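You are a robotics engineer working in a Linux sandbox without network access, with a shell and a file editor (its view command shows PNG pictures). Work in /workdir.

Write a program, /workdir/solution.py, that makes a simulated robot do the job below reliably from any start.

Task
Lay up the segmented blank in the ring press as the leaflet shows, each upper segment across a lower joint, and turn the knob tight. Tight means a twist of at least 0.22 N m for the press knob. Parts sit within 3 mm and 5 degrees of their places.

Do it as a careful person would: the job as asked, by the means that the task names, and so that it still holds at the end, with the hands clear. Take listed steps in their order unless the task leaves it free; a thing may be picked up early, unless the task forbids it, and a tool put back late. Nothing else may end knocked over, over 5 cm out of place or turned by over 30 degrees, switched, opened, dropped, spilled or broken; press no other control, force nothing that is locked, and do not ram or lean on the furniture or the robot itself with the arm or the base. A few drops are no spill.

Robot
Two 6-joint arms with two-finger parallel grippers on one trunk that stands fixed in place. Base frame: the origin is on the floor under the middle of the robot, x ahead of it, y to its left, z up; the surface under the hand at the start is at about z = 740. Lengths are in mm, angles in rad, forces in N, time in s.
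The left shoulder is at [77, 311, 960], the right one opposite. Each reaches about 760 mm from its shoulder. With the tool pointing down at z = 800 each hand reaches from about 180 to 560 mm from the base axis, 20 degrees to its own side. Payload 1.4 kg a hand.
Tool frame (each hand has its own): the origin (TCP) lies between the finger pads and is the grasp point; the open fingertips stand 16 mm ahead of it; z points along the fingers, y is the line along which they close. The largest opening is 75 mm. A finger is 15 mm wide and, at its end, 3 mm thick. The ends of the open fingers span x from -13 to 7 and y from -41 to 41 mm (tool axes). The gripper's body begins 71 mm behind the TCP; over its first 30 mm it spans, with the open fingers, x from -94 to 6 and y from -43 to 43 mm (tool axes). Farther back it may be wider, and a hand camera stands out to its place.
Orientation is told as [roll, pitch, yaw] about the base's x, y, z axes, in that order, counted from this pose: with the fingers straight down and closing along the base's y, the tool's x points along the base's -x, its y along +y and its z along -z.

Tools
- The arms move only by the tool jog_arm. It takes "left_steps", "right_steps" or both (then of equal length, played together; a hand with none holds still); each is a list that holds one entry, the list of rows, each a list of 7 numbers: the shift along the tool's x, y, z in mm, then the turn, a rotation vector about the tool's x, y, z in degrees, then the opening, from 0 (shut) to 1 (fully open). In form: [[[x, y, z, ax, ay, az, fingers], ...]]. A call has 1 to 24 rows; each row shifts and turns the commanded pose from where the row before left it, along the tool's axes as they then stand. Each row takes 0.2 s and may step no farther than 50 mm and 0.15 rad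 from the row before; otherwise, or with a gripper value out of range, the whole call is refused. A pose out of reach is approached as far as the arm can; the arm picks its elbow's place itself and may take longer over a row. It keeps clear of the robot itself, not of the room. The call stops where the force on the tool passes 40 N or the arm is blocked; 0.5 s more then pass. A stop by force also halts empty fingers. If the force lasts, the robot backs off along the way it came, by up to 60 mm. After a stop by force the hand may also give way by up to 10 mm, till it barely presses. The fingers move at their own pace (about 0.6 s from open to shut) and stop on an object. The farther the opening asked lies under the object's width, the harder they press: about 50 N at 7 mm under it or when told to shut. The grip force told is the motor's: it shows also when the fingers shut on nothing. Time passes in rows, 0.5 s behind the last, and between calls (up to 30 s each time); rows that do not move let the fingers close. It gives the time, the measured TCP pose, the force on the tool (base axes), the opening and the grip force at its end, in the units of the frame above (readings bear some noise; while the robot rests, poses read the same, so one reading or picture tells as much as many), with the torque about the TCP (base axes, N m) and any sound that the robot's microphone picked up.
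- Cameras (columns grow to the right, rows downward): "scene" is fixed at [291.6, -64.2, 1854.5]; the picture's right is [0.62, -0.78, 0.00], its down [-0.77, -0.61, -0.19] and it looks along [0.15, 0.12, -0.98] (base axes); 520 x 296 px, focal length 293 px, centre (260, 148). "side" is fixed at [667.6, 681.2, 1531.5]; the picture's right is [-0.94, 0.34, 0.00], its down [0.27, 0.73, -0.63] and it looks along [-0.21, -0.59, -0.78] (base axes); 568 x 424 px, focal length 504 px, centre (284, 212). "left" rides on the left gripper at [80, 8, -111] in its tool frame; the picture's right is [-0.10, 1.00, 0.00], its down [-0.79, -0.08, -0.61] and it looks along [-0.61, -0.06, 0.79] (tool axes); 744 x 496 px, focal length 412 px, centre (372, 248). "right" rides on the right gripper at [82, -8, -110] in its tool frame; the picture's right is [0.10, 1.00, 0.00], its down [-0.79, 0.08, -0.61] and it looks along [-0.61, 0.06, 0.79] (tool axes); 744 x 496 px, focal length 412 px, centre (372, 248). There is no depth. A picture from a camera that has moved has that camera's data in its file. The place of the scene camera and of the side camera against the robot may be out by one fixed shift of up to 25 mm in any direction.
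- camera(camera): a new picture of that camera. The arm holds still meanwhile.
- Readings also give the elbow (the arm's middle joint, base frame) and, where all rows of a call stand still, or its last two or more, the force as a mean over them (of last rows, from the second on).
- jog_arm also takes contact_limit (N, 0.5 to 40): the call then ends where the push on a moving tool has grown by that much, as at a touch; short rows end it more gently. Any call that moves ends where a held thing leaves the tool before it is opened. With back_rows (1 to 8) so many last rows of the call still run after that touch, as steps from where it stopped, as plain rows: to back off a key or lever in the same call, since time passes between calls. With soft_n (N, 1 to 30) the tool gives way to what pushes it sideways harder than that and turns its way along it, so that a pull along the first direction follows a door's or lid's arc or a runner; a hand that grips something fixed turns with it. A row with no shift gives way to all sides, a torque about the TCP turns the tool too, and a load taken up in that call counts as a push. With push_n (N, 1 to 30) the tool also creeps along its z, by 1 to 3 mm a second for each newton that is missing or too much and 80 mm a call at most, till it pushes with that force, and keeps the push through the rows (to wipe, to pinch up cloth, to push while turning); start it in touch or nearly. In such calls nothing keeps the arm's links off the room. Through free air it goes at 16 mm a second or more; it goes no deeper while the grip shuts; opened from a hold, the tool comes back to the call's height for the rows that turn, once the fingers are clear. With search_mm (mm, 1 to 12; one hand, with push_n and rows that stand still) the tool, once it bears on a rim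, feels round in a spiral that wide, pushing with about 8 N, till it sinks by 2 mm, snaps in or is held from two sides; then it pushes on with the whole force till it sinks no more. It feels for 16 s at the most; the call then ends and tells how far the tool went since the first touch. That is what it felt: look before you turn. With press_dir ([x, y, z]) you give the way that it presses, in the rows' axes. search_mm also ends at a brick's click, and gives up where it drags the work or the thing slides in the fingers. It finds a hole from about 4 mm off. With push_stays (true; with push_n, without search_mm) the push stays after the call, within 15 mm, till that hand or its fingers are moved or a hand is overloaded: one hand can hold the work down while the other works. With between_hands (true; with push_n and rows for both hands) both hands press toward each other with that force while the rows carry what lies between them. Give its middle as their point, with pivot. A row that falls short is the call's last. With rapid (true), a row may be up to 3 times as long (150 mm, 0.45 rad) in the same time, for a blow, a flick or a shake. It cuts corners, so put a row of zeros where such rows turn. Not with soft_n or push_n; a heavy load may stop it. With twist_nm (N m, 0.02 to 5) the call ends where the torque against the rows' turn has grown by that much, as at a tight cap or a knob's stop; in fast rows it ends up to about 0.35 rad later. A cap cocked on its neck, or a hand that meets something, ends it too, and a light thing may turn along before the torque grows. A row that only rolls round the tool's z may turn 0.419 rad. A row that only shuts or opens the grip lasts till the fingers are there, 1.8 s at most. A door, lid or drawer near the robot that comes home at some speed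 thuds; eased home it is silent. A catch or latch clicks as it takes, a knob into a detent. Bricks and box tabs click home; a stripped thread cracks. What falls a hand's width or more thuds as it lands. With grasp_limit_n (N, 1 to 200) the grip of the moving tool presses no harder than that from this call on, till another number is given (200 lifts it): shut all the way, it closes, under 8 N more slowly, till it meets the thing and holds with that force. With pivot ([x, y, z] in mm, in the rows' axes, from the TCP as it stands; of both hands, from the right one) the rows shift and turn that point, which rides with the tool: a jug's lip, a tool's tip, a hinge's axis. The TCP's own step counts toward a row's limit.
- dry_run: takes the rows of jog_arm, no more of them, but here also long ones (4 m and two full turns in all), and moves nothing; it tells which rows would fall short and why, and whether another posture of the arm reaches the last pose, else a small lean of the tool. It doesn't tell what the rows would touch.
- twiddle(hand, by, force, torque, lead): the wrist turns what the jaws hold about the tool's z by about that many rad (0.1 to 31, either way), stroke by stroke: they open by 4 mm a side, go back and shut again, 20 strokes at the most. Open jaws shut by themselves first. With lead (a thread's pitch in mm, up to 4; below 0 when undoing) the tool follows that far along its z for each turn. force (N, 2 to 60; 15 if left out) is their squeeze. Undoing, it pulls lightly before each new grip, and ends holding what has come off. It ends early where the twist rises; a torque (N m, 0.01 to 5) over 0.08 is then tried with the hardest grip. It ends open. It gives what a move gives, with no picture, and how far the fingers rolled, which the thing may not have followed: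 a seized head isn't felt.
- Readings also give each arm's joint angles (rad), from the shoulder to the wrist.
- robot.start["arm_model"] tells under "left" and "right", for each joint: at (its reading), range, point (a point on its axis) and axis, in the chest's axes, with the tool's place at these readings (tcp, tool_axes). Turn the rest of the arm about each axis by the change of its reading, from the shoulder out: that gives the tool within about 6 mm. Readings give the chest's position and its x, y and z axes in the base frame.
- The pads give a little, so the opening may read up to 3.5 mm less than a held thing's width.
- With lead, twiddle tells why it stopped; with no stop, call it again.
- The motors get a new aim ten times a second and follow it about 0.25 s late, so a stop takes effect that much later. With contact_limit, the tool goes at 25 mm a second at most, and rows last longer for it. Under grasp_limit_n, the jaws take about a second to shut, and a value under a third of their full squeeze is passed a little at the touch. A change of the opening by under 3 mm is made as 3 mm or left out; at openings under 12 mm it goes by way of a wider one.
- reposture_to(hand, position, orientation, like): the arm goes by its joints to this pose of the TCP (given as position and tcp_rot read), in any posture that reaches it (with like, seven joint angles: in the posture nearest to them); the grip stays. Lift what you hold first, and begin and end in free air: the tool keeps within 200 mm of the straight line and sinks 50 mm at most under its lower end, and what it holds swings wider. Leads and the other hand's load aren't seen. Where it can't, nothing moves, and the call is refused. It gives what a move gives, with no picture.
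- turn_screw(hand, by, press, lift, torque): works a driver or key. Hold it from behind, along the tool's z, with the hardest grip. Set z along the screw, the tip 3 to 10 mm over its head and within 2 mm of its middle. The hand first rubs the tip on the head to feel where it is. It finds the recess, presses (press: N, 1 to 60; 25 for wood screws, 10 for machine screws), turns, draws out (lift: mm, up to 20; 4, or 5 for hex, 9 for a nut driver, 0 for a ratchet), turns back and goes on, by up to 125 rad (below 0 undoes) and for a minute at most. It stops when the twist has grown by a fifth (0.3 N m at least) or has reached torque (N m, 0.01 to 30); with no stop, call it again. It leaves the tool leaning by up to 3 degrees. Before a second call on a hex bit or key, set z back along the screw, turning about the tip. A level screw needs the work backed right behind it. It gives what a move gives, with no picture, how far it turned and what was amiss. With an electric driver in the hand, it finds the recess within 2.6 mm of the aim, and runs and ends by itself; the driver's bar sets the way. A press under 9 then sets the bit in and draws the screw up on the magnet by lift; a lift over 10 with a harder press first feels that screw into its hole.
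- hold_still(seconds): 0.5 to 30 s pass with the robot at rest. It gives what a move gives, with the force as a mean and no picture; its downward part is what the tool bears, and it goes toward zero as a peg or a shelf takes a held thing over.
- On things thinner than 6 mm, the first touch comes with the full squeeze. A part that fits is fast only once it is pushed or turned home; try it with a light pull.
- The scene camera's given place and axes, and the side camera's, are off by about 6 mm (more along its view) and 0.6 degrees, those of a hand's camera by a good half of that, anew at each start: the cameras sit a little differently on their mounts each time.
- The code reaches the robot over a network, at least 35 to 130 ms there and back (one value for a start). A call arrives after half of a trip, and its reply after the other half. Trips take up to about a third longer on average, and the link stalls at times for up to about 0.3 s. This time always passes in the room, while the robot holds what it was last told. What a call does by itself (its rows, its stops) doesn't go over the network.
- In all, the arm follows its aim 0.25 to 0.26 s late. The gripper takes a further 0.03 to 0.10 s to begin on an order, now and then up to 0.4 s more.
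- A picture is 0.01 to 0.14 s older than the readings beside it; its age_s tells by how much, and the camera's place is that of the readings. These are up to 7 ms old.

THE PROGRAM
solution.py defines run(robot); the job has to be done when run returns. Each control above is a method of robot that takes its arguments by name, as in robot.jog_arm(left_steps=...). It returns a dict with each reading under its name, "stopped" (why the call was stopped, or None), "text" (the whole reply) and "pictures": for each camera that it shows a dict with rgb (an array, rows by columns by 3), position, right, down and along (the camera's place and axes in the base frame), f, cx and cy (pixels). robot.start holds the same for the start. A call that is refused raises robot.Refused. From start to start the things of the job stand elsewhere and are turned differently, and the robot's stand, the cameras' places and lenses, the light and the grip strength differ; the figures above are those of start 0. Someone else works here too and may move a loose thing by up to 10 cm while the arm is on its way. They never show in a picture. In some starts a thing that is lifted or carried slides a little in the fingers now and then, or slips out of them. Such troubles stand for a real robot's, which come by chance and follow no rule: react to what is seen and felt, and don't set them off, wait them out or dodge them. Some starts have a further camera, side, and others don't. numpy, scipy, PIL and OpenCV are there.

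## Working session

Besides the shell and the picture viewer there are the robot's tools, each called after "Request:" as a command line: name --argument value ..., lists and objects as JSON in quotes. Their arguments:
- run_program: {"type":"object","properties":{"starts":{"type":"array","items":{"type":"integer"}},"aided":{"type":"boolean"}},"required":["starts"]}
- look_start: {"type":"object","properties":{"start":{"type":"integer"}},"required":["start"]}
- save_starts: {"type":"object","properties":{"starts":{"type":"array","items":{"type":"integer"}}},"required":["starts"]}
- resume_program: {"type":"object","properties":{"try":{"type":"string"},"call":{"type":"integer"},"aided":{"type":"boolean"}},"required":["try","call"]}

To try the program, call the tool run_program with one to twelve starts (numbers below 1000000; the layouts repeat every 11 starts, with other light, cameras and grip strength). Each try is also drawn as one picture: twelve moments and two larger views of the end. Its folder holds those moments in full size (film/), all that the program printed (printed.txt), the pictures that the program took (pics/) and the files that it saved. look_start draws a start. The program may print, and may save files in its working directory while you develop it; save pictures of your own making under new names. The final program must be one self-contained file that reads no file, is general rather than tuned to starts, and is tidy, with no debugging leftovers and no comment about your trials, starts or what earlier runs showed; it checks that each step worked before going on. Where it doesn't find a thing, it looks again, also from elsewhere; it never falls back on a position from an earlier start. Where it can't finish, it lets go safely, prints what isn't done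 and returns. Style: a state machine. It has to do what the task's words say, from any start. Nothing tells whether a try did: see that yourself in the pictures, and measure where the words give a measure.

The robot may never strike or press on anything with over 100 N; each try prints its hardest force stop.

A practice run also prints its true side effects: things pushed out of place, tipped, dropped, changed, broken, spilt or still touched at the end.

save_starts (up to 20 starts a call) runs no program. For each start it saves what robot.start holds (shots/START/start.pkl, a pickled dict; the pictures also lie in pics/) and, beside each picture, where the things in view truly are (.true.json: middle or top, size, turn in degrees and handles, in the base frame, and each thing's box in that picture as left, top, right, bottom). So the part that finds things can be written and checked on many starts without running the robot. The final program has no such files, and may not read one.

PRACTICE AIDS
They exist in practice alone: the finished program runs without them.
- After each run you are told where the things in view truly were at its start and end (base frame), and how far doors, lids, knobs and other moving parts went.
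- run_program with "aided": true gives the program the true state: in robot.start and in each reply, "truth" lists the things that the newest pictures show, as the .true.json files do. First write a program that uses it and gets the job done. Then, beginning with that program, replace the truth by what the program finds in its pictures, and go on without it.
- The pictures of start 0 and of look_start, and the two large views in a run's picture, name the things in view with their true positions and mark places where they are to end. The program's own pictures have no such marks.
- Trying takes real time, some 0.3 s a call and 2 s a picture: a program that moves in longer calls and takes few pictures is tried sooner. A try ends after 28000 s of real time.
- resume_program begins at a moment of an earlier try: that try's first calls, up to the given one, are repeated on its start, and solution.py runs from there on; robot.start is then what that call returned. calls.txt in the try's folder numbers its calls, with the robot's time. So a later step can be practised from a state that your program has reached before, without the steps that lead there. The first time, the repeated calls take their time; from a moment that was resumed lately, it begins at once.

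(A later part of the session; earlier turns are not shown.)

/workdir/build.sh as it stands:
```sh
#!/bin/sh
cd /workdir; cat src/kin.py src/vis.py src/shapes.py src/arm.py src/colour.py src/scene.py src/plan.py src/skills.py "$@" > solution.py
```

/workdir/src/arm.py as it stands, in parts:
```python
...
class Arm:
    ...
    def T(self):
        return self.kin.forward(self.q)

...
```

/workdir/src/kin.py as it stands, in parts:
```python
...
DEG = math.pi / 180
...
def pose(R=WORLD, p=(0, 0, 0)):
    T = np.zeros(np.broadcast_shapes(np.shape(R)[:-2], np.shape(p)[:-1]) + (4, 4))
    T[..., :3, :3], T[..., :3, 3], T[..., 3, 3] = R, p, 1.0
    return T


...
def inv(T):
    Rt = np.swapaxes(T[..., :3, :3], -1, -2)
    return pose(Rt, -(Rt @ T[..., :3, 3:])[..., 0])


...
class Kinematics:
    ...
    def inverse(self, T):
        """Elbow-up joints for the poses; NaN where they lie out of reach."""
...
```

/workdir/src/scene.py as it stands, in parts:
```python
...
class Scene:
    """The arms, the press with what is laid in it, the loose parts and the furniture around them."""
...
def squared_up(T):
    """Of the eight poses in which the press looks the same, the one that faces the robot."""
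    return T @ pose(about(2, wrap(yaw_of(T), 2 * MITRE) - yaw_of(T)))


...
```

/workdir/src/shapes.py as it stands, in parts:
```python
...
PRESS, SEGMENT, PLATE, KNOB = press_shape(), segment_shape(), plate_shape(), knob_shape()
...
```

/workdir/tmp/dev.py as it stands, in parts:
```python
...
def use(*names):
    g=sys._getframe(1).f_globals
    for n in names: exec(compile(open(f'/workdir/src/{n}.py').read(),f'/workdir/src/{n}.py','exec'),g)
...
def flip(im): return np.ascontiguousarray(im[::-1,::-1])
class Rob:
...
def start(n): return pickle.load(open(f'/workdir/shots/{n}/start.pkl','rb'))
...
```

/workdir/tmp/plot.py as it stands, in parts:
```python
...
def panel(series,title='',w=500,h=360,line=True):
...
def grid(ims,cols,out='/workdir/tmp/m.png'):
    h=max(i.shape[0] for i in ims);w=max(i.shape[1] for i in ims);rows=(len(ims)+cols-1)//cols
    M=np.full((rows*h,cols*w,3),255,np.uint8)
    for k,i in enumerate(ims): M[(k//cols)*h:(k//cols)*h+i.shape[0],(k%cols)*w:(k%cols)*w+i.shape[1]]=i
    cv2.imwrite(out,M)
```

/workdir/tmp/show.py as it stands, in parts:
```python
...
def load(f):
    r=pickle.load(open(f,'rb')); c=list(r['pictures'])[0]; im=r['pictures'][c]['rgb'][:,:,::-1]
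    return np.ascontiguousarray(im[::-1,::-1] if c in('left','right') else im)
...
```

Request:
run_program --starts '[0,1,2,3,4,5,6,7,8,9,10]'

```text
start 0: the program ran to its end; ended at 211 s after 230 calls; force stops 0; side effects: none; picture: runs/012_start0/film.png
truly, at the start (base frame, mm): ring press middle [570.0, 0.0, 796.0], turned -90.0 degrees; walnut segment middle [418.0, -29.0, 760.0], turned -120.0 degrees; walnut segment middle [384.0, 94.0, 754.0], turned 68.0 degrees; walnut segment middle [387.0, 320.0, 755.0], turned -19.0 degrees; walnut segment middle [430.0, 248.0, 760.0], turned 124.0 degrees; walnut segment middle [525.0, -155.0, 760.0], turned -90.0 degrees; walnut segment middle [403.0, -148.0, 756.0], turned -67.0 degrees; walnut segment middle [361.0, -276.0, 751.0], turned -70.0 degrees; walnut segment middle [298.0, -349.0, 751.0], turned 155.0 degrees; maple segment middle [716.0, 44.0, 760.0], turned -98.0 degrees; maple segment middle [695.0, 149.0, 760.0], turned -34.0 degrees; maple segment middle [525.0, 395.0, 760.0], turned -92.0 degrees; maple segment middle [631.0, 367.0, 760.0], turned 140.0 degrees; padauk segment middle [569.0, 141.0, 760.0], turned -138.0 degrees; padauk segment middle [706.0, -80.0, 760.0], turned 172.0 degrees; padauk segment middle [525.0, -240.0, 760.0], turned -90.0 degrees
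truly, at the end (base frame, mm): ring press middle [570.0, 0.0, 796.0], turned -90.0 degrees; walnut segment middle [418.0, -29.0, 760.0], turned -120.0 degrees; walnut segment middle [384.0, 94.0, 754.0], turned 68.0 degrees; walnut segment middle [387.0, 320.0, 755.0], turned -19.0 degrees; walnut segment middle [430.0, 248.0, 760.0], turned 124.0 degrees; walnut segment middle [525.0, -155.0, 760.0], turned -90.0 degrees; walnut segment middle [403.0, -148.0, 756.0], turned -67.0 degrees; walnut segment middle [361.0, -276.0, 751.0], turned -70.0 degrees; walnut segment middle [298.0, -349.0, 751.0], turned 155.0 degrees; maple segment middle [716.0, 44.0, 760.0], turned -98.0 degrees; maple segment middle [695.0, 149.0, 760.0], turned -34.0 degrees; maple segment middle [525.0, 395.0, 760.0], turned -92.0 degrees; maple segment middle [631.0, 367.0, 760.0], turned 140.0 degrees; padauk segment middle [569.0, 141.0, 760.0], turned -138.0 degrees; padauk segment middle [706.0, -80.0, 760.0], turned 172.0 degrees; padauk segment middle [525.0, -240.0, 760.0], turned -90.0 degrees
first 0.91
0.91 0.9 0.72 0.93 0.9 0.59 0.89 0.9 0.3 0.9 0.9 0.9 press [567.28   6.12 749.  ] 1.225762578731056 3.3211814408468228 [array([ 1.47,  0.71, -0.38,  2.64, -1.17, -1.03]), array([ 1.33,  0.19, -0.21, -0.31, -1.66, -0.42])]
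missing [] 21 real 110.09980821609497

start 1: the program ran to its end; ended at 85 s after 45 calls; force stops 0; side effects: none; picture: runs/012_start1/film.png
truly, at the start (base frame, mm): ring press middle [570.0, -40.0, 796.0], turned -89.0 degrees; walnut segment middle [455.0, 92.0, 760.0], turned -78.0 degrees; walnut segment middle [346.0, -60.0, 751.0], turned 62.0 degrees; walnut segment middle [345.0, 334.0, 751.0], turned 164.0 degrees; walnut segment middle [446.0, 357.0, 760.0], turned -75.0 degrees; walnut segment middle [363.0, -195.0, 751.0], turned 63.0 degrees; walnut segment middle [427.0, 14.0, 760.0], turned -18.0 degrees; walnut segment middle [466.0, -446.0, 759.0], turned -134.0 degrees; walnut segment middle [441.0, -307.0, 760.0], turned 132.0 degrees; maple segment middle [700.0, 68.0, 760.0], turned 175.0 degrees; maple segment middle [586.0, 164.0, 760.0], turned -131.0 degrees; maple segment middle [541.0, 320.0, 760.0], turned 79.0 degrees; maple segment middle [703.0, 237.0, 760.0], turned -80.0 degrees; padauk segment middle [702.0, -13.0, 760.0], turned -71.0 degrees; padauk segment middle [574.0, -185.0, 760.0], turned -1.0 degrees; padauk segment middle [530.0, -280.0, 760.0], turned -89.0 degrees
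truly, at the end (base frame, mm): ring press middle [570.0, -40.0, 796.0], turned -89.0 degrees; walnut segment middle [455.0, 92.0, 760.0], turned -78.0 degrees; walnut segment middle [346.0, -60.0, 751.0], turned 62.0 degrees; walnut segment middle [345.0, 334.0, 751.0], turned 164.0 degrees; walnut segment middle [446.0, 357.0, 760.0], turned -75.0 degrees; walnut segment middle [363.0, -195.0, 751.0], turned 63.0 degrees; walnut segment middle [427.0, 14.0, 760.0], turned -18.0 degrees; walnut segment middle [466.0, -446.0, 759.0], turned -134.0 degrees; walnut segment middle [441.0, -307.0, 760.0], turned 132.0 degrees; maple segment middle [700.0, 68.0, 760.0], turned 175.0 degrees; maple segment middle [586.0, 164.0, 760.0], turned -131.0 degrees; maple segment middle [541.0, 320.0, 760.0], turned 79.0 degrees; maple segment middle [703.0, 237.0, 760.0], turned -80.0 degrees; padauk segment middle [702.0, -13.0, 760.0], turned -71.0 degrees; padauk segment middle [574.0, -185.0, 760.0], turned -1.0 degrees; padauk segment middle [530.0, -280.0, 760.0], turned -89.0 degrees
first 0.83
0.42 0.56 0.27 0.39 0.52 0.52 0.87 0.88 0.48 0.87 0.87 0.43 press [556.24 -39.86 749.  ] 1.4824910576933423 1.8058604040151716 [array([0., 0., 0., 0., 0., 0.]), array([ 0.  ,  0.24,  0.74,  2.38,  0.28, -5.4 ])]
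missing [] 27 real 107.17602825164795

start 2: the program ran to its end; ended at 217 s after 230 calls; force stops 0; side effects: none; picture: runs/012_start2/film.png
truly, at the start (base frame, mm): ring press middle [573.0, 146.0, 796.0], turned -90.0 degrees; walnut segment middle [366.0, 194.0, 751.0], turned 132.0 degrees; walnut segment middle [439.0, 91.0, 760.0], turned -58.0 degrees; walnut segment middle [418.0, 531.0, 760.0], turned -115.0 degrees; walnut segment middle [321.0, 398.0, 751.0], turned 90.0 degrees; walnut segment middle [495.0, 20.0, 760.0], turned -157.0 degrees; walnut segment middle [308.0, 68.0, 751.0], turned 148.0 degrees; walnut segment middle [461.0, -153.0, 760.0], turned 56.0 degrees; walnut segment middle [445.0, -301.0, 751.0], turned 171.0 degrees; maple segment middle [703.0, 241.0, 760.0], turned 140.0 degrees; maple segment middle [615.0, 291.0, 760.0], turned -116.0 degrees; maple segment middle [589.0, 551.0, 759.0], turned 93.0 degrees; maple segment middle [533.0, 323.0, 760.0], turned 82.0 degrees; padauk segment middle [707.0, 53.0, 760.0], turned -1.0 degrees; padauk segment middle [593.0, -27.0, 760.0], turned 141.0 degrees; padauk segment middle [528.0, -94.0, 760.0], turned -90.0 degrees
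truly, at the end (base frame, mm): ring press middle [600.0, 132.0, 796.0], turned -90.0 degrees; walnut segment middle [366.0, 194.0, 751.0], turned 132.0 degrees; walnut segment middle [439.0, 91.0, 760.0], turned -58.0 degrees; walnut segment middle [418.0, 531.0, 760.0], turned -115.0 degrees; walnut segment middle [321.0, 398.0, 751.0], turned 90.0 degrees; walnut segment middle [495.0, 20.0, 760.0], turned -157.0 degrees; walnut segment middle [308.0, 68.0, 751.0], turned 148.0 degrees; walnut segment middle [461.0, -153.0, 760.0], turned 56.0 degrees; walnut segment middle [445.0, -301.0, 751.0], turned 171.0 degrees; maple segment middle [703.0, 241.0, 760.0], turned 140.0 degrees; maple segment middle [615.0, 291.0, 760.0], turned -116.0 degrees; maple segment middle [589.0, 551.0, 759.0], turned 93.0 degrees; maple segment middle [533.0, 323.0, 760.0], turned 82.0 degrees; padauk segment middle [707.0, 53.0, 760.0], turned -1.0 degrees; padauk segment middle [593.0, -27.0, 760.0], turned 141.0 degrees; padauk segment middle [528.0, -94.0, 760.0], turned -90.0 degrees
first 0.84
0.86 0.83 0.27 0.83 0.84 0.46 0.9 0.85 0.88 0.83 0.9 0.87 press [599.14 131.03 749.  ] 0.4420165832457938 28.561817533488767 [array([-0.4 , -0.08,  0.08, -0.16,  0.72, -2.8 ]), array([-0.35,  0.42,  0.11,  0.47,  0.45, -3.48])]
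missing [] 22 real 116.46055889129639

start 3: the program ran to its end; ended at 203 s after 230 calls; force stops 0; side effects: none; picture: runs/012_start3/film.png
truly, at the start (base frame, mm): ring press middle [570.0, 150.0, 796.0], turned -90.0 degrees; walnut segment middle [395.0, 295.0, 755.0], turned 126.0 degrees; walnut segment middle [433.0, 218.0, 760.0], turned -33.0 degrees; walnut segment middle [307.0, 490.0, 751.0], turned 171.0 degrees; walnut segment middle [366.0, 379.0, 751.0], turned 154.0 degrees; walnut segment middle [433.0, 56.0, 760.0], turned -41.0 degrees; walnut segment middle [358.0, 38.0, 751.0], turned -94.0 degrees; walnut segment middle [463.0, -176.0, 760.0], turned -80.0 degrees; walnut segment middle [444.0, -257.0, 758.0], turned -65.0 degrees; maple segment middle [664.0, 275.0, 760.0], turned 159.0 degrees; maple segment middle [566.0, 319.0, 760.0], turned 162.0 degrees; maple segment middle [614.0, 520.0, 760.0], turned 108.0 degrees; maple segment middle [614.0, 398.0, 760.0], turned -74.0 degrees; padauk segment middle [711.0, 153.0, 760.0], turned 89.0 degrees; padauk segment middle [707.0, 50.0, 760.0], turned -175.0 degrees; padauk segment middle [535.0, -168.0, 760.0], turned 68.0 degrees
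truly, at the end (base frame, mm): ring press middle [570.0, 150.0, 796.0], turned -90.0 degrees; walnut segment middle [395.0, 295.0, 755.0], turned 126.0 degrees; walnut segment middle [433.0, 218.0, 760.0], turned -33.0 degrees; walnut segment middle [307.0, 490.0, 751.0], turned 171.0 degrees; walnut segment middle [366.0, 379.0, 751.0], turned 154.0 degrees; walnut segment middle [433.0, 56.0, 760.0], turned -41.0 degrees; walnut segment middle [358.0, 38.0, 751.0], turned -94.0 degrees; walnut segment middle [463.0, -176.0, 760.0], turned -80.0 degrees; walnut segment middle [444.0, -257.0, 758.0], turned -65.0 degrees; maple segment middle [664.0, 275.0, 760.0], turned 159.0 degrees; maple segment middle [566.0, 319.0, 760.0], turned 162.0 degrees; maple segment middle [614.0, 520.0, 760.0], turned 108.0 degrees; maple segment middle [614.0, 398.0, 760.0], turned -74.0 degrees; padauk segment middle [711.0, 153.0, 760.0], turned 89.0 degrees; padauk segment middle [707.0, 50.0, 760.0], turned -175.0 degrees; padauk segment middle [535.0, -168.0, 760.0], turned 68.0 degrees
first 0.91
0.91 0.91 0.36 0.9 0.91 0.9 0.43 0.36 0.33 0.26 0.4 0.31 press [565.54 146.01 749.  ] -0.570182710661095 2.1553183379956704 [array([ 0.  ,  0.08,  0.17,  0.79, -0.47, -1.  ]), array([ 0., -0.,  0.,  0., -0.,  0.])]
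missing ['plate'] 22 real 111.08332800865173

start 4: the program ran to its end; ended at 80 s after 45 calls; force stops 0; side effects: none; picture: runs/012_start4/film.png
truly, at the start (base frame, mm): ring press middle [567.0, 110.0, 796.0], turned -90.0 degrees; walnut segment middle [453.0, 208.0, 760.0], turned -90.0 degrees; walnut segment middle [418.0, 133.0, 760.0], turned -96.0 degrees; walnut segment middle [455.0, 474.0, 760.0], turned -168.0 degrees; walnut segment middle [403.0, 371.0, 756.0], turned 92.0 degrees; walnut segment middle [418.0, 30.0, 760.0], turned 177.0 degrees; walnut segment middle [289.0, 78.0, 751.0], turned 56.0 degrees; walnut segment middle [487.0, -138.0, 760.0], turned -85.0 degrees; walnut segment middle [496.0, -285.0, 760.0], turned -171.0 degrees; maple segment middle [699.0, 129.0, 760.0], turned 73.0 degrees; maple segment middle [579.0, 284.0, 760.0], turned -141.0 degrees; maple segment middle [555.0, 367.0, 760.0], turned 148.0 degrees; maple segment middle [565.0, 436.0, 760.0], turned 124.0 degrees; padauk segment middle [661.0, -46.0, 760.0], turned -90.0 degrees; padauk segment middle [703.0, -9.0, 760.0], turned -91.0 degrees; padauk segment middle [532.0, -31.0, 760.0], turned -156.0 degrees
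truly, at the end (base frame, mm): ring press middle [567.0, 110.0, 796.0], turned -90.0 degrees; walnut segment middle [453.0, 208.0, 760.0], turned -90.0 degrees; walnut segment middle [418.0, 133.0, 760.0], turned -96.0 degrees; walnut segment middle [455.0, 474.0, 760.0], turned -168.0 degrees; walnut segment middle [403.0, 371.0, 756.0], turned 92.0 degrees; walnut segment middle [418.0, 30.0, 760.0], turned 177.0 degrees; walnut segment middle [289.0, 78.0, 751.0], turned 56.0 degrees; walnut segment middle [487.0, -138.0, 760.0], turned -85.0 degrees; walnut segment middle [496.0, -285.0, 760.0], turned -171.0 degrees; maple segment middle [699.0, 129.0, 760.0], turned 73.0 degrees; maple segment middle [579.0, 284.0, 760.0], turned -141.0 degrees; maple segment middle [555.0, 367.0, 760.0], turned 148.0 degrees; maple segment middle [565.0, 436.0, 760.0], turned 124.0 degrees; padauk segment middle [661.0, -46.0, 760.0], turned -90.0 degrees; padauk segment middle [703.0, -9.0, 760.0], turned -91.0 degrees; padauk segment middle [532.0, -31.0, 760.0], turned -156.0 degrees
first 0.82
0.85 0.83 0.82 0.82 0.82 0.84 0.87 0.86 0.84 0.89 0.9 0.86 press [561.5  109.36 749.  ] -0.15359038330495292 3.135677434360837 [array([ 0.14,  0.11,  0.13,  1.66,  1.3 , -5.26]), array([ 0.11,  0.23,  0.04,  1.14, -0.21, -2.95])]
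missing [] 22 real 106.30145692825317

start 5: the program ran to its end; ended at 81 s after 45 calls; force stops 0; side effects: none; picture: runs/012_start5/film.png
truly, at the start (base frame, mm): ring press middle [570.0, -50.0, 796.0], turned -90.0 degrees; walnut segment middle [510.0, 86.0, 760.0], turned -76.0 degrees; walnut segment middle [300.0, -7.0, 751.0], turned 5.0 degrees; walnut segment middle [482.0, 358.0, 758.0], turned -122.0 degrees; walnut segment middle [312.0, 232.0, 751.0], turned -9.0 degrees; walnut segment middle [360.0, -97.0, 751.0], turned -65.0 degrees; walnut segment middle [284.0, -115.0, 751.0], turned -78.0 degrees; walnut segment middle [445.0, -434.0, 760.0], turned 11.0 degrees; walnut segment middle [302.0, -426.0, 751.0], turned 102.0 degrees; maple segment middle [660.0, -195.0, 760.0], turned -157.0 degrees; maple segment middle [627.0, 168.0, 760.0], turned 9.0 degrees; maple segment middle [536.0, 207.0, 760.0], turned -122.0 degrees; maple segment middle [544.0, 285.0, 760.0], turned -151.0 degrees; padauk segment middle [693.0, 24.0, 760.0], turned -100.0 degrees; padauk segment middle [707.0, -121.0, 760.0], turned -180.0 degrees; padauk segment middle [531.0, -301.0, 760.0], turned 21.0 degrees
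truly, at the end (base frame, mm): ring press middle [570.0, -50.0, 796.0], turned -90.0 degrees; walnut segment middle [510.0, 86.0, 760.0], turned -76.0 degrees; walnut segment middle [300.0, -7.0, 751.0], turned 5.0 degrees; walnut segment middle [482.0, 358.0, 758.0], turned -122.0 degrees; walnut segment middle [312.0, 232.0, 751.0], turned -9.0 degrees; walnut segment middle [360.0, -97.0, 751.0], turned -65.0 degrees; walnut segment middle [284.0, -115.0, 751.0], turned -78.0 degrees; walnut segment middle [445.0, -434.0, 760.0], turned 11.0 degrees; walnut segment middle [302.0, -426.0, 751.0], turned 102.0 degrees; maple segment middle [660.0, -195.0, 760.0], turned -157.0 degrees; maple segment middle [627.0, 168.0, 760.0], turned 9.0 degrees; maple segment middle [536.0, 207.0, 760.0], turned -122.0 degrees; maple segment middle [544.0, 285.0, 760.0], turned -151.0 degrees; padauk segment middle [693.0, 24.0, 760.0], turned -100.0 degrees; padauk segment middle [707.0, -121.0, 760.0], turned -180.0 degrees; padauk segment middle [531.0, -301.0, 760.0], turned 21.0 degrees
first 0.85
0.87 0.86 0.28 0.84 0.88 0.37 0.82 0.86 0.82 0.86 0.86 0.86 press [566.19 -55.71 749.  ] -0.53797479189526 2.5439837251114907 [array([-0.65,  0.61, -0.9 ,  0.79,  0.96, -0.55]), array([-0.63, -0.09,  0.5 ,  1.24,  0.02, -1.45])]
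missing [] 20 real 104.0567352771759

start 6: the program ran to its end; ended at 83 s after 45 calls; force stops 0; side effects: none; picture: runs/012_start6/film.png
truly, at the start (base frame, mm): ring press middle [570.0, 50.0, 796.0], turned -90.0 degrees; walnut segment middle [432.0, -53.0, 760.0], turned 119.0 degrees; walnut segment middle [455.0, 205.0, 760.0], turned -90.0 degrees; walnut segment middle [369.0, 340.0, 751.0], turned 147.0 degrees; walnut segment middle [403.0, 448.0, 757.0], turned 128.0 degrees; walnut segment middle [428.0, 130.0, 760.0], turned -31.0 degrees; walnut segment middle [357.0, 35.0, 751.0], turned -109.0 degrees; walnut segment middle [434.0, -214.0, 760.0], turned 118.0 degrees; walnut segment middle [493.0, -369.0, 755.0], turned 21.0 degrees; maple segment middle [714.0, 235.0, 760.0], turned -118.0 degrees; maple segment middle [620.0, 257.0, 760.0], turned 149.0 degrees; maple segment middle [544.0, 280.0, 760.0], turned -27.0 degrees; maple segment middle [579.0, 347.0, 760.0], turned -97.0 degrees; padauk segment middle [671.0, -130.0, 760.0], turned 88.0 degrees; padauk segment middle [706.0, 47.0, 760.0], turned 164.0 degrees; padauk segment middle [527.0, -153.0, 760.0], turned -101.0 degrees
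truly, at the end (base frame, mm): ring press middle [570.0, 50.0, 796.0], turned -90.0 degrees; walnut segment middle [432.0, -53.0, 760.0], turned 119.0 degrees; walnut segment middle [455.0, 205.0, 760.0], turned -90.0 degrees; walnut segment middle [369.0, 340.0, 751.0], turned 147.0 degrees; walnut segment middle [403.0, 448.0, 757.0], turned 128.0 degrees; walnut segment middle [428.0, 130.0, 760.0], turned -31.0 degrees; walnut segment middle [357.0, 35.0, 751.0], turned -109.0 degrees; walnut segment middle [434.0, -214.0, 760.0], turned 118.0 degrees; walnut segment middle [493.0, -369.0, 755.0], turned 21.0 degrees; maple segment middle [714.0, 235.0, 760.0], turned -118.0 degrees; maple segment middle [620.0, 257.0, 760.0], turned 149.0 degrees; maple segment middle [544.0, 280.0, 760.0], turned -27.0 degrees; maple segment middle [579.0, 347.0, 760.0], turned -97.0 degrees; padauk segment middle [671.0, -130.0, 760.0], turned 88.0 degrees; padauk segment middle [706.0, 47.0, 760.0], turned 164.0 degrees; padauk segment middle [527.0, -153.0, 760.0], turned -101.0 degrees
first 0.91
0.91 0.91 0.39 0.9 0.9 0.78 0.57 0.33 0.28 0.42 0.9 0.33 press [571.83  60.82 749.  ] 1.2170751631224828 2.652487136069674 [array([ 1.51,  0.13,  0.1 ,  1.04, -0.76,  1.35]), array([ 1.54,  0.09, -0.39, -1.79, -0.04, -0.12])]
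missing ['plate'] 23 real 106.83506107330322

start 7: the program ran to its end; ended at 82 s after 45 calls; force stops 0; side effects: none; picture: runs/012_start7/film.png
truly, at the start (base frame, mm): ring press middle [570.0, -50.0, 796.0], turned -90.0 degrees; walnut segment middle [305.0, -24.0, 751.0], turned -35.0 degrees; walnut segment middle [402.0, -44.0, 757.0], turned 29.0 degrees; walnut segment middle [480.0, 348.0, 760.0], turned -2.0 degrees; walnut segment middle [325.0, 202.0, 751.0], turned -1.0 degrees; walnut segment middle [480.0, -198.0, 760.0], turned -79.0 degrees; walnut segment middle [415.0, -191.0, 760.0], turned -146.0 degrees; walnut segment middle [360.0, -296.0, 751.0], turned 40.0 degrees; walnut segment middle [405.0, -446.0, 758.0], turned 162.0 degrees; maple segment middle [664.0, 148.0, 760.0], turned 126.0 degrees; maple segment middle [702.0, 46.0, 760.0], turned -49.0 degrees; maple segment middle [562.0, 356.0, 759.0], turned -76.0 degrees; maple segment middle [700.0, 218.0, 760.0], turned -174.0 degrees; padauk segment middle [711.0, -155.0, 760.0], turned -133.0 degrees; padauk segment middle [604.0, -251.0, 760.0], turned 150.0 degrees; padauk segment middle [536.0, -188.0, 760.0], turned -72.0 degrees
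truly, at the end (base frame, mm): ring press middle [570.0, -50.0, 796.0], turned -90.0 degrees; walnut segment middle [305.0, -24.0, 751.0], turned -35.0 degrees; walnut segment middle [402.0, -44.0, 757.0], turned 29.0 degrees; walnut segment middle [480.0, 348.0, 760.0], turned -2.0 degrees; walnut segment middle [325.0, 202.0, 751.0], turned -1.0 degrees; walnut segment middle [480.0, -198.0, 760.0], turned -79.0 degrees; walnut segment middle [415.0, -191.0, 760.0], turned -146.0 degrees; walnut segment middle [360.0, -296.0, 751.0], turned 40.0 degrees; walnut segment middle [405.0, -446.0, 758.0], turned 162.0 degrees; maple segment middle [664.0, 148.0, 760.0], turned 126.0 degrees; maple segment middle [702.0, 46.0, 760.0], turned -49.0 degrees; maple segment middle [562.0, 356.0, 759.0], turned -76.0 degrees; maple segment middle [700.0, 218.0, 760.0], turned -174.0 degrees; padauk segment middle [711.0, -155.0, 760.0], turned -133.0 degrees; padauk segment middle [604.0, -251.0, 760.0], turned 150.0 degrees; padauk segment middle [536.0, -188.0, 760.0], turned -72.0 degrees
first 0.9
0.91 0.44 0.32 0.9 0.91 0.34 0.92 0.9 0.52 0.92 0.92 0.39 press [568.82 -48.34 749.  ] 0.10991132499449337 2.2318734958951714 [array([-1.43, -0.14,  0.07,  0.2 ,  4.06, -0.54]), array([ 0.07,  0.03,  0.01,  0.09,  0.62, -1.65])]
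missing [] 18 real 106.15389847755432

start 8: the program ran to its end; ended at 84 s after 45 calls; force stops 0; side effects: none; picture: runs/012_start8/film.png
truly, at the start (base frame, mm): ring press middle [570.0, -50.0, 796.0], turned -90.0 degrees; walnut segment middle [434.0, -9.0, 760.0], turned -101.0 degrees; walnut segment middle [339.0, 91.0, 751.0], turned 126.0 degrees; walnut segment middle [348.0, 303.0, 751.0], turned 25.0 degrees; walnut segment middle [459.0, 374.0, 754.0], turned -4.0 degrees; walnut segment middle [525.0, -205.0, 760.0], turned -90.0 degrees; walnut segment middle [393.0, -122.0, 751.0], turned 110.0 degrees; walnut segment middle [294.0, -342.0, 751.0], turned 107.0 degrees; walnut segment middle [464.0, -441.0, 760.0], turned 102.0 degrees; maple segment middle [698.0, 91.0, 760.0], turned -76.0 degrees; maple segment middle [578.0, 111.0, 760.0], turned 39.0 degrees; maple segment middle [557.0, 204.0, 760.0], turned -18.0 degrees; maple segment middle [621.0, 323.0, 760.0], turned 140.0 degrees; padauk segment middle [740.0, -106.0, 754.0], turned -91.0 degrees; padauk segment middle [689.0, -217.0, 760.0], turned 80.0 degrees; padauk segment middle [525.0, -290.0, 760.0], turned -90.0 degrees
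truly, at the end (base frame, mm): ring press middle [570.0, -50.0, 796.0], turned -90.0 degrees; walnut segment middle [434.0, -9.0, 760.0], turned -101.0 degrees; walnut segment middle [339.0, 91.0, 751.0], turned 126.0 degrees; walnut segment middle [348.0, 303.0, 751.0], turned 25.0 degrees; walnut segment middle [459.0, 374.0, 754.0], turned -4.0 degrees; walnut segment middle [525.0, -205.0, 760.0], turned -90.0 degrees; walnut segment middle [393.0, -122.0, 751.0], turned 110.0 degrees; walnut segment middle [294.0, -342.0, 751.0], turned 107.0 degrees; walnut segment middle [464.0, -441.0, 760.0], turned 102.0 degrees; maple segment middle [698.0, 91.0, 760.0], turned -76.0 degrees; maple segment middle [578.0, 111.0, 760.0], turned 39.0 degrees; maple segment middle [557.0, 204.0, 760.0], turned -18.0 degrees; maple segment middle [621.0, 323.0, 760.0], turned 140.0 degrees; padauk segment middle [740.0, -106.0, 754.0], turned -91.0 degrees; padauk segment middle [689.0, -217.0, 760.0], turned 80.0 degrees; padauk segment middle [525.0, -290.0, 760.0], turned -90.0 degrees
first 0.82
0.84 0.84 0.4 0.82 0.86 0.84 0.91 0.49 0.28 0.91 0.59 0.47 press [577.64 -29.34 749.  ] 2.1078946204516646 2.4413236131977465 [array([ 2.  ,  0.48, -0.16,  1.86,  1.33, -0.25]), array([ 1.74,  0.57, -1.23, -2.63,  1.47, -2.74])]
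missing ['knob'] 20 real 109.14770650863647

start 9: the program ran to its end; ended at 198 s after 230 calls; force stops 0; side effects: none; picture: runs/012_start9/film.png
truly, at the start (base frame, mm): ring press middle [570.0, 0.0, 796.0], turned -90.0 degrees; walnut segment middle [424.0, 23.0, 760.0], turned 30.0 degrees; walnut segment middle [424.0, 101.0, 760.0], turned 113.0 degrees; walnut segment middle [391.0, 375.0, 755.0], turned -131.0 degrees; walnut segment middle [416.0, 270.0, 760.0], turned -69.0 degrees; walnut segment middle [358.0, -58.0, 751.0], turned 113.0 degrees; walnut segment middle [500.0, -140.0, 760.0], turned 123.0 degrees; walnut segment middle [298.0, -251.0, 751.0], turned 106.0 degrees; walnut segment middle [437.0, -253.0, 760.0], turned 170.0 degrees; maple segment middle [667.0, 165.0, 760.0], turned 177.0 degrees; maple segment middle [714.0, 70.0, 760.0], turned 79.0 degrees; maple segment middle [604.0, 395.0, 760.0], turned -32.0 degrees; maple segment middle [530.0, 370.0, 760.0], turned -129.0 degrees; padauk segment middle [693.0, -179.0, 760.0], turned 40.0 degrees; padauk segment middle [608.0, -126.0, 760.0], turned 18.0 degrees; padauk segment middle [525.0, -240.0, 760.0], turned -90.0 degrees
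truly, at the end (base frame, mm): ring press middle [570.0, 0.0, 796.0], turned -90.0 degrees; walnut segment middle [424.0, 23.0, 760.0], turned 30.0 degrees; walnut segment middle [424.0, 101.0, 760.0], turned 113.0 degrees; walnut segment middle [391.0, 375.0, 755.0], turned -131.0 degrees; walnut segment middle [416.0, 270.0, 760.0], turned -69.0 degrees; walnut segment middle [358.0, -58.0, 751.0], turned 113.0 degrees; walnut segment middle [500.0, -140.0, 760.0], turned 123.0 degrees; walnut segment middle [298.0, -251.0, 751.0], turned 106.0 degrees; walnut segment middle [437.0, -253.0, 760.0], turned 170.0 degrees; maple segment middle [667.0, 165.0, 760.0], turned 177.0 degrees; maple segment middle [714.0, 70.0, 760.0], turned 79.0 degrees; maple segment middle [604.0, 395.0, 760.0], turned -32.0 degrees; maple segment middle [530.0, 370.0, 760.0], turned -129.0 degrees; padauk segment middle [693.0, -179.0, 760.0], turned 40.0 degrees; padauk segment middle [608.0, -126.0, 760.0], turned 18.0 degrees; padauk segment middle [525.0, -240.0, 760.0], turned -90.0 degrees
first 0.87
0.86 0.88 0.31 0.88 0.85 0.56 0.9 0.55 0.37 0.6 0.89 0.35 press [575.16   9.38 749.  ] 0.5414224329388843 2.41155696793783 [array([ 1.38,  0.21, -0.02,  0.34,  0.39, -2.03]), array([ 0.99,  0.15, -0.24, -2.16,  0.1 ,  0.63])]
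missing [] 19 real 105.43241214752197

start 10: the program ran to its end; ended at 84 s after 45 calls; force stops 0; side effects: none; picture: runs/012_start10/film.png
truly, at the start (base frame, mm): ring press middle [570.0, 50.0, 796.0], turned -90.0 degrees; walnut segment middle [444.0, 99.0, 760.0], turned 66.0 degrees; walnut segment middle [446.0, -56.0, 760.0], turned -83.0 degrees; walnut segment middle [374.0, 334.0, 751.0], turned 97.0 degrees; walnut segment middle [437.0, 284.0, 760.0], turned 37.0 degrees; walnut segment middle [418.0, 26.0, 760.0], turned 172.0 degrees; walnut segment middle [343.0, -4.0, 751.0], turned -26.0 degrees; walnut segment middle [307.0, -265.0, 751.0], turned 67.0 degrees; walnut segment middle [460.0, -388.0, 751.0], turned 144.0 degrees; maple segment middle [695.0, 89.0, 760.0], turned -84.0 degrees; maple segment middle [667.0, 222.0, 760.0], turned -72.0 degrees; maple segment middle [609.0, 438.0, 760.0], turned 95.0 degrees; maple segment middle [532.0, 184.0, 760.0], turned 7.0 degrees; padauk segment middle [705.0, 14.0, 760.0], turned 140.0 degrees; padauk segment middle [595.0, -105.0, 760.0], turned -90.0 degrees; padauk segment middle [525.0, -190.0, 760.0], turned -90.0 degrees
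truly, at the end (base frame, mm): ring press middle [570.0, 50.0, 796.0], turned -90.0 degrees; walnut segment middle [444.0, 99.0, 760.0], turned 66.0 degrees; walnut segment middle [446.0, -56.0, 760.0], turned -83.0 degrees; walnut segment middle [374.0, 334.0, 751.0], turned 97.0 degrees; walnut segment middle [437.0, 284.0, 760.0], turned 37.0 degrees; walnut segment middle [418.0, 26.0, 760.0], turned 172.0 degrees; walnut segment middle [343.0, -4.0, 751.0], turned -26.0 degrees; walnut segment middle [307.0, -265.0, 751.0], turned 67.0 degrees; walnut segment middle [460.0, -388.0, 751.0], turned 144.0 degrees; maple segment middle [695.0, 89.0, 760.0], turned -84.0 degrees; maple segment middle [667.0, 222.0, 760.0], turned -72.0 degrees; maple segment middle [609.0, 438.0, 760.0], turned 95.0 degrees; maple segment middle [532.0, 184.0, 760.0], turned 7.0 degrees; padauk segment middle [705.0, 14.0, 760.0], turned 140.0 degrees; padauk segment middle [595.0, -105.0, 760.0], turned -90.0 degrees; padauk segment middle [525.0, -190.0, 760.0], turned -90.0 degrees
first 0.86
0.84 0.85 0.31 0.85 0.81 0.84 0.87 0.86 0.35 0.87 0.87 0.87 press [573.52  45.3  749.  ] -0.2609185542587727 2.6810022791569987 [array([-0.34,  0.31, -0.43, -0.72,  0.48, -2.21]), array([-0.73,  0.51, -0.29,  0.24,  0.37, -2.65])]
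missing [] 21 real 110.42973327636719
```

```bash
cd /workdir
cat > tmp/b4.py <<'E'
import sys;sys.path.insert(0,'/workdir/tmp')
from dev import *
use('kin','vis','shapes','arm','colour','scene','plan')
L=pickle.load(open('/workdir/runs/012_start2/log.pkl','rb'))
S=Scene(Rob(start(2)));A={a.name:a for a in S.arms}
for a,o,m in zip(S.arms,L['off'],L['mount']): a.offsets=o;a.mount=m
for h,j,seen in L['cal']:
    a=A[h];a.joints=j;print(h,a.T[:3,3],(a.T@a.mount@seen)[:3,3])
E
python3 tmp/b4.py; head -30 runs/012_start2/calls.txt | tr '\n' ';'; ls runs/012_start2/pics | head; python3 - <<'E'
import sys;sys.path.insert(0,'/workdir/tmp')
from dev import *
f=sorted(glob.glob('/workdir/runs/012_start2/pics/*.png')+glob.glob('/workdir/runs/012_start2/pics/*.jpg'));print(len(f),f[:9])
f=[x for x in f if 'left' in x or 'right' in x][2:11]
grid([cv2.resize(flip(cv2.imread(x)),None,fx=.5,fy=.5) for x in f],3)
E
```

```text
left [489.24 166.83 944.54] [573.19 142.96 748.88]
left [488.05 129.68 908.06] [600.71 130.03 749.48]
left [546.75 221.72 915.13] [601.01 130.43 749.25]
left [443.15 169.56 951.01] [600.04 128.89 748.03]
right [478.1   38.25 908.93] [600.1  128.82 748.  ]
right [534.75   4.5  867.27] [597.39 132.83 747.98]
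right [530.1   68.87 831.96] [601.34 129.63 749.91]
right [440.   140.9  862.18] [597.68 132.1  750.6 ]
right [478.44  21.86 934.85] [599.4  130.11 748.61]
right [530.4   53.87 837.56] [598.96 132.22 748.87]
1 3.8 s jog_arm;2 6.6 s jog_arm;3 6.7 s camera;4 9.4 s jog_arm;5 9.5 s camera;6 12.0 s jog_arm;7 12.2 s camera;8 15.8 s jog_arm;9 15.9 s camera;10 20.6 s jog_arm;11 20.8 s camera;12 25.2 s jog_arm;13 25.4 s camera;14 27.9 s jog_arm;15 28.0 s camera;16 32.1 s jog_arm;17 37.0 s jog_arm;18 37.1 s camera;19 39.6 s jog_arm;20 39.9 s camera;21 42.3 s jog_arm;22 42.4 s camera;23 47.4 s jog_arm;24 47.5 s camera;25 52.0 s jog_arm;26 52.1 s camera;27 54.8 s jog_arm;28 54.9 s camera;29 58.7 s jog_arm;30 58.8 s camera;000_left.json
000_left.png
000_right.json
000_right.png
000_scene.json
000_scene.png
000_side.json
000_side.png
004_left.json
004_left.png
117 ['/workdir/runs/012_start2/pics/000_left.png', '/workdir/runs/012_start2/pics/000_right.png', '/workdir/runs/012_start2/pics/000_scene.png', '/workdir/runs/012_start2/pics/000_side.png', '/workdir/runs/012_start2/pics/004_left.png', '/workdir/runs/012_start2/pics/006_left.png', '/workdir/runs/012_start2/pics/009_left.png', '/workdir/runs/012_start2/pics/011_left.png', '/workdir/runs/012_start2/pics/014_left.png']
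```

View /workdir/tmp/m.png

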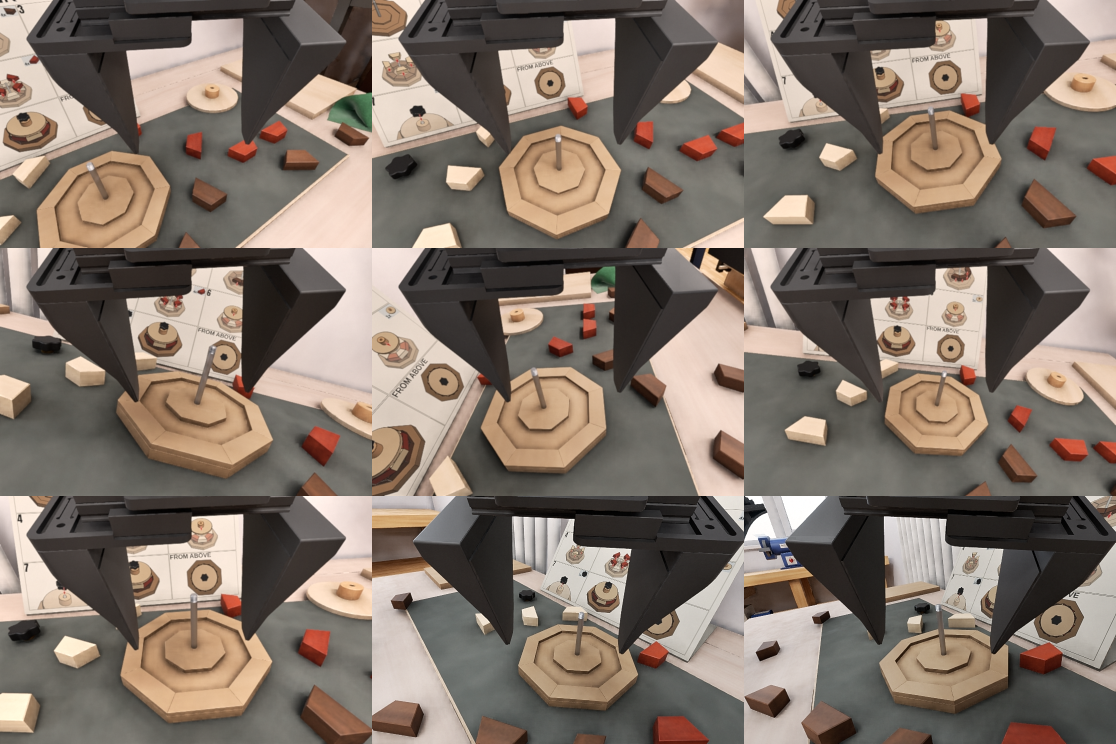

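```bash
cd /workdir
cat > tmp/b5.py <<'E'
import sys;sys.path.insert(0,'/workdir/tmp')
from dev import *
use('kin','vis','shapes','arm','colour','scene','plan')
ims=[]
for n,h in ((0,'left'),(9,'right'),(2,'left')):
    L=pickle.load(open(f'/workdir/runs/012_start{n}/log.pkl','rb'))
    S=Scene(Rob(start(n)));A={a.name:a for a in S.arms}
    for a,o,m in zip(S.arms,L['off'],L['mount']): a.offsets=o;a.mount=m
    a=A[h];D=[t for t in L['taps'] if t[0]==h and t[3]>.7];print(len(D))
    rd=np.array([t[1] for t in D])+a.offsets;tr=np.array([a.kin.inverse(L['P']@inv(squared_up(L['P']@inv(L['P'])@pose())) @ inv(t[2])@inv(a.mount)) for t in D])
    for j in (0,1,3,4,5):
        r=(rd[:,j]-rd[0,j])/DEG;e=(tr[:,j]-rd[:,j])/DEG
        ims.append(panel([(r,e-e.mean())],f'start {n} {h} J{j} true-read vs read',300,260))
grid(ims,5)
E
python3 tmp/b5.py
```

```text
44
44
44
```

View /workdir/tmp/m.png

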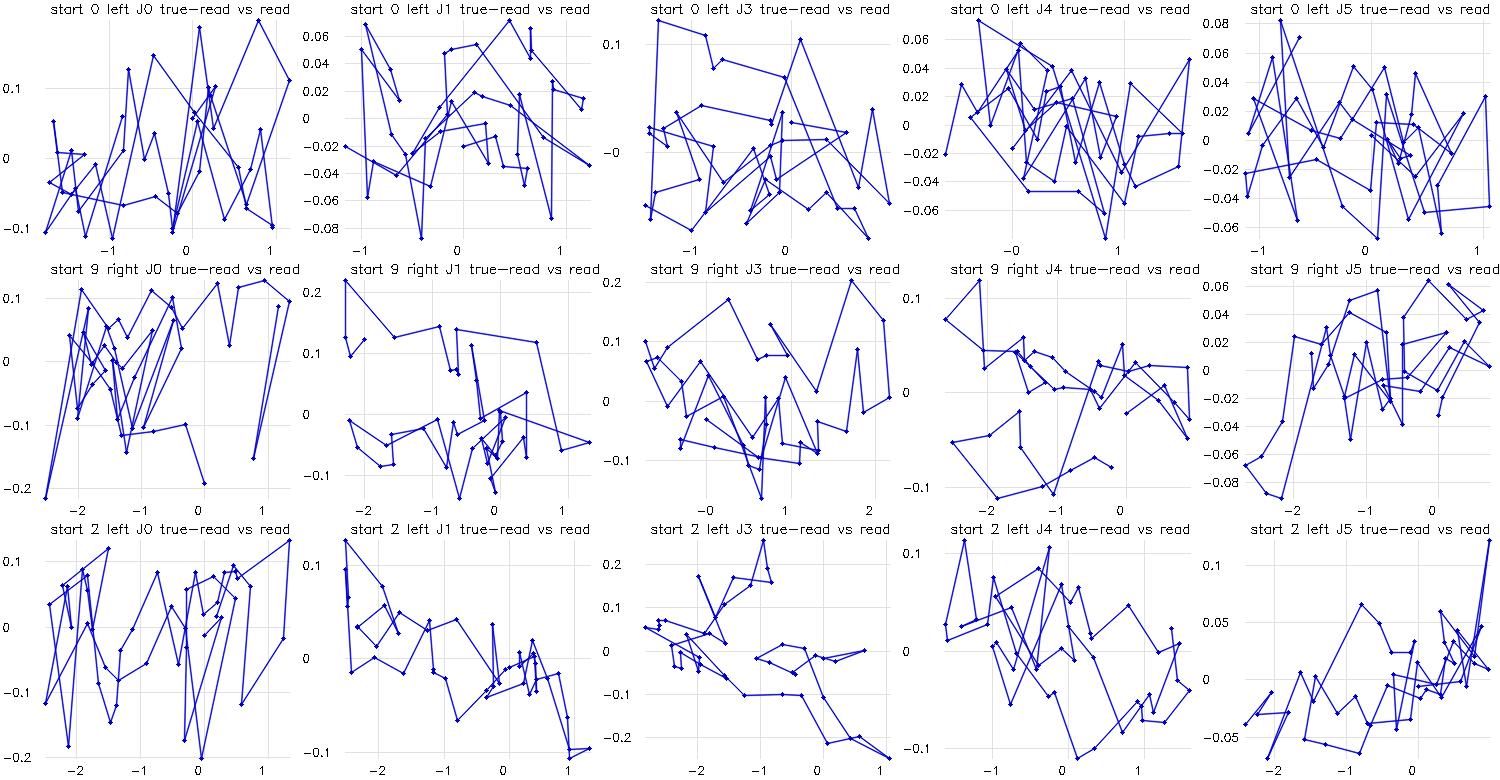

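```bash
cd /workdir && cat > tmp/b6.py <<'E'
import sys;sys.path.insert(0,'/workdir/tmp')
from dev import *
use('kin','vis','shapes','arm','colour','scene','plan')
ims=[]
for n in (0,9,2,3):
    L=pickle.load(open(f'/workdir/runs/012_start{n}/log.pkl','rb'))
    S=Scene(Rob(start(n)));A={a.name:a for a in S.arms}
    for a,o,m in zip(S.arms,L['off'],L['mount']): a.offsets=o;a.mount=m
    rng=np.random.default_rng(1)
    for h in A:
        a=A[h];D=[t for t in L['taps'] if t[0]==h];rd=np.array([t[1] for t in D]);ways=np.ones(6);cmd=[];prev=None
        for k in range(45):
            ways=np.where(rng.random(6)<.18,-ways,ways);u=rng.uniform(.1,.45,6)*DEG
            if k==0: q0=rd[0]-ways*u;prev=q0
            ways=np.where((prev-q0)*ways>1.5*DEG,-ways,ways);cmd.append(prev+ways*u);prev=rd[k]
        cmd=np.array(cmd);ok=np.array([t[3]>.7 for t in D])
        if ok.sum()<20: continue
        tr=np.array([a.kin.inverse(L['P']@inv(t[2])@inv(a.mount)) for t in D]);e=(tr-rd-a.offsets)/DEG;d=(cmd-rd)/DEG;mv=np.diff(rd,axis=0,prepend=rd[:1])/DEG
        print(n,h,'sd',e[ok].std(0),'step sd',mv.std(0),'cmd-read sd',d.std(0))
        for j in (0,4): 
          if len(ims)<12: ims+=[panel([(d[ok,j],e[ok,j]-e[ok,j].mean())],f'{n} {h} J{j} err vs cmd-read',250,220,False),panel([(mv[ok,j],e[ok,j]-e[ok,j].mean())],f'J{j} err vs last move',250,220,False)]
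grid(ims,4)
E
python3 tmp/b6.py
```

```text
0 left sd [0.08 0.04 0.07 0.05 0.04 0.04] step sd [0.32 0.31 0.48 0.37 0.32 0.33] cmd-read sd [0.31 0.46 0.44 0.52 0.09 0.31]
0 right sd [0.09 0.04 0.08 0.06 0.04 0.03] step sd [0.33 0.4  0.39 0.37 0.37 0.32] cmd-read sd [0.24 0.23 0.38 0.36 0.31 0.11]
9 left sd [0.08 0.04 0.1  0.07 0.04 0.03] step sd [0.31 0.34 0.59 0.4  0.29 0.32] cmd-read sd [0.1  0.2  0.48 0.41 0.11 0.1 ]
9 right sd [0.09 0.08 0.13 0.08 0.05 0.04] step sd [0.36 0.4  0.55 0.32 0.38 0.35] cmd-read sd [0.3  0.29 0.54 0.45 0.39 0.54]
2 left sd [0.08 0.05 0.1  0.11 0.05 0.04] step sd [0.33 0.28 0.39 0.38 0.32 0.32] cmd-read sd [0.18 0.17 0.38 0.36 0.12 0.11]
2 right sd [0.09 0.05 0.09 0.07 0.04 0.03] step sd [0.35 0.38 0.57 0.31 0.34 0.32] cmd-read sd [0.18 0.27 0.48 0.19 0.12 0.1 ]
3 left sd [0.09 0.04 0.07 0.05 0.03 0.03] step sd [0.37 0.35 0.43 0.43 0.35 0.31] cmd-read sd [0.3  0.2  0.34 0.23 0.12 0.17]
3 right sd [0.1  0.4  0.9  0.47 0.07 0.04] step sd [0.36 0.55 1.11 0.53 0.37 0.34] cmd-read sd [0.15 0.44 1.03 0.54 0.3  0.34]
```

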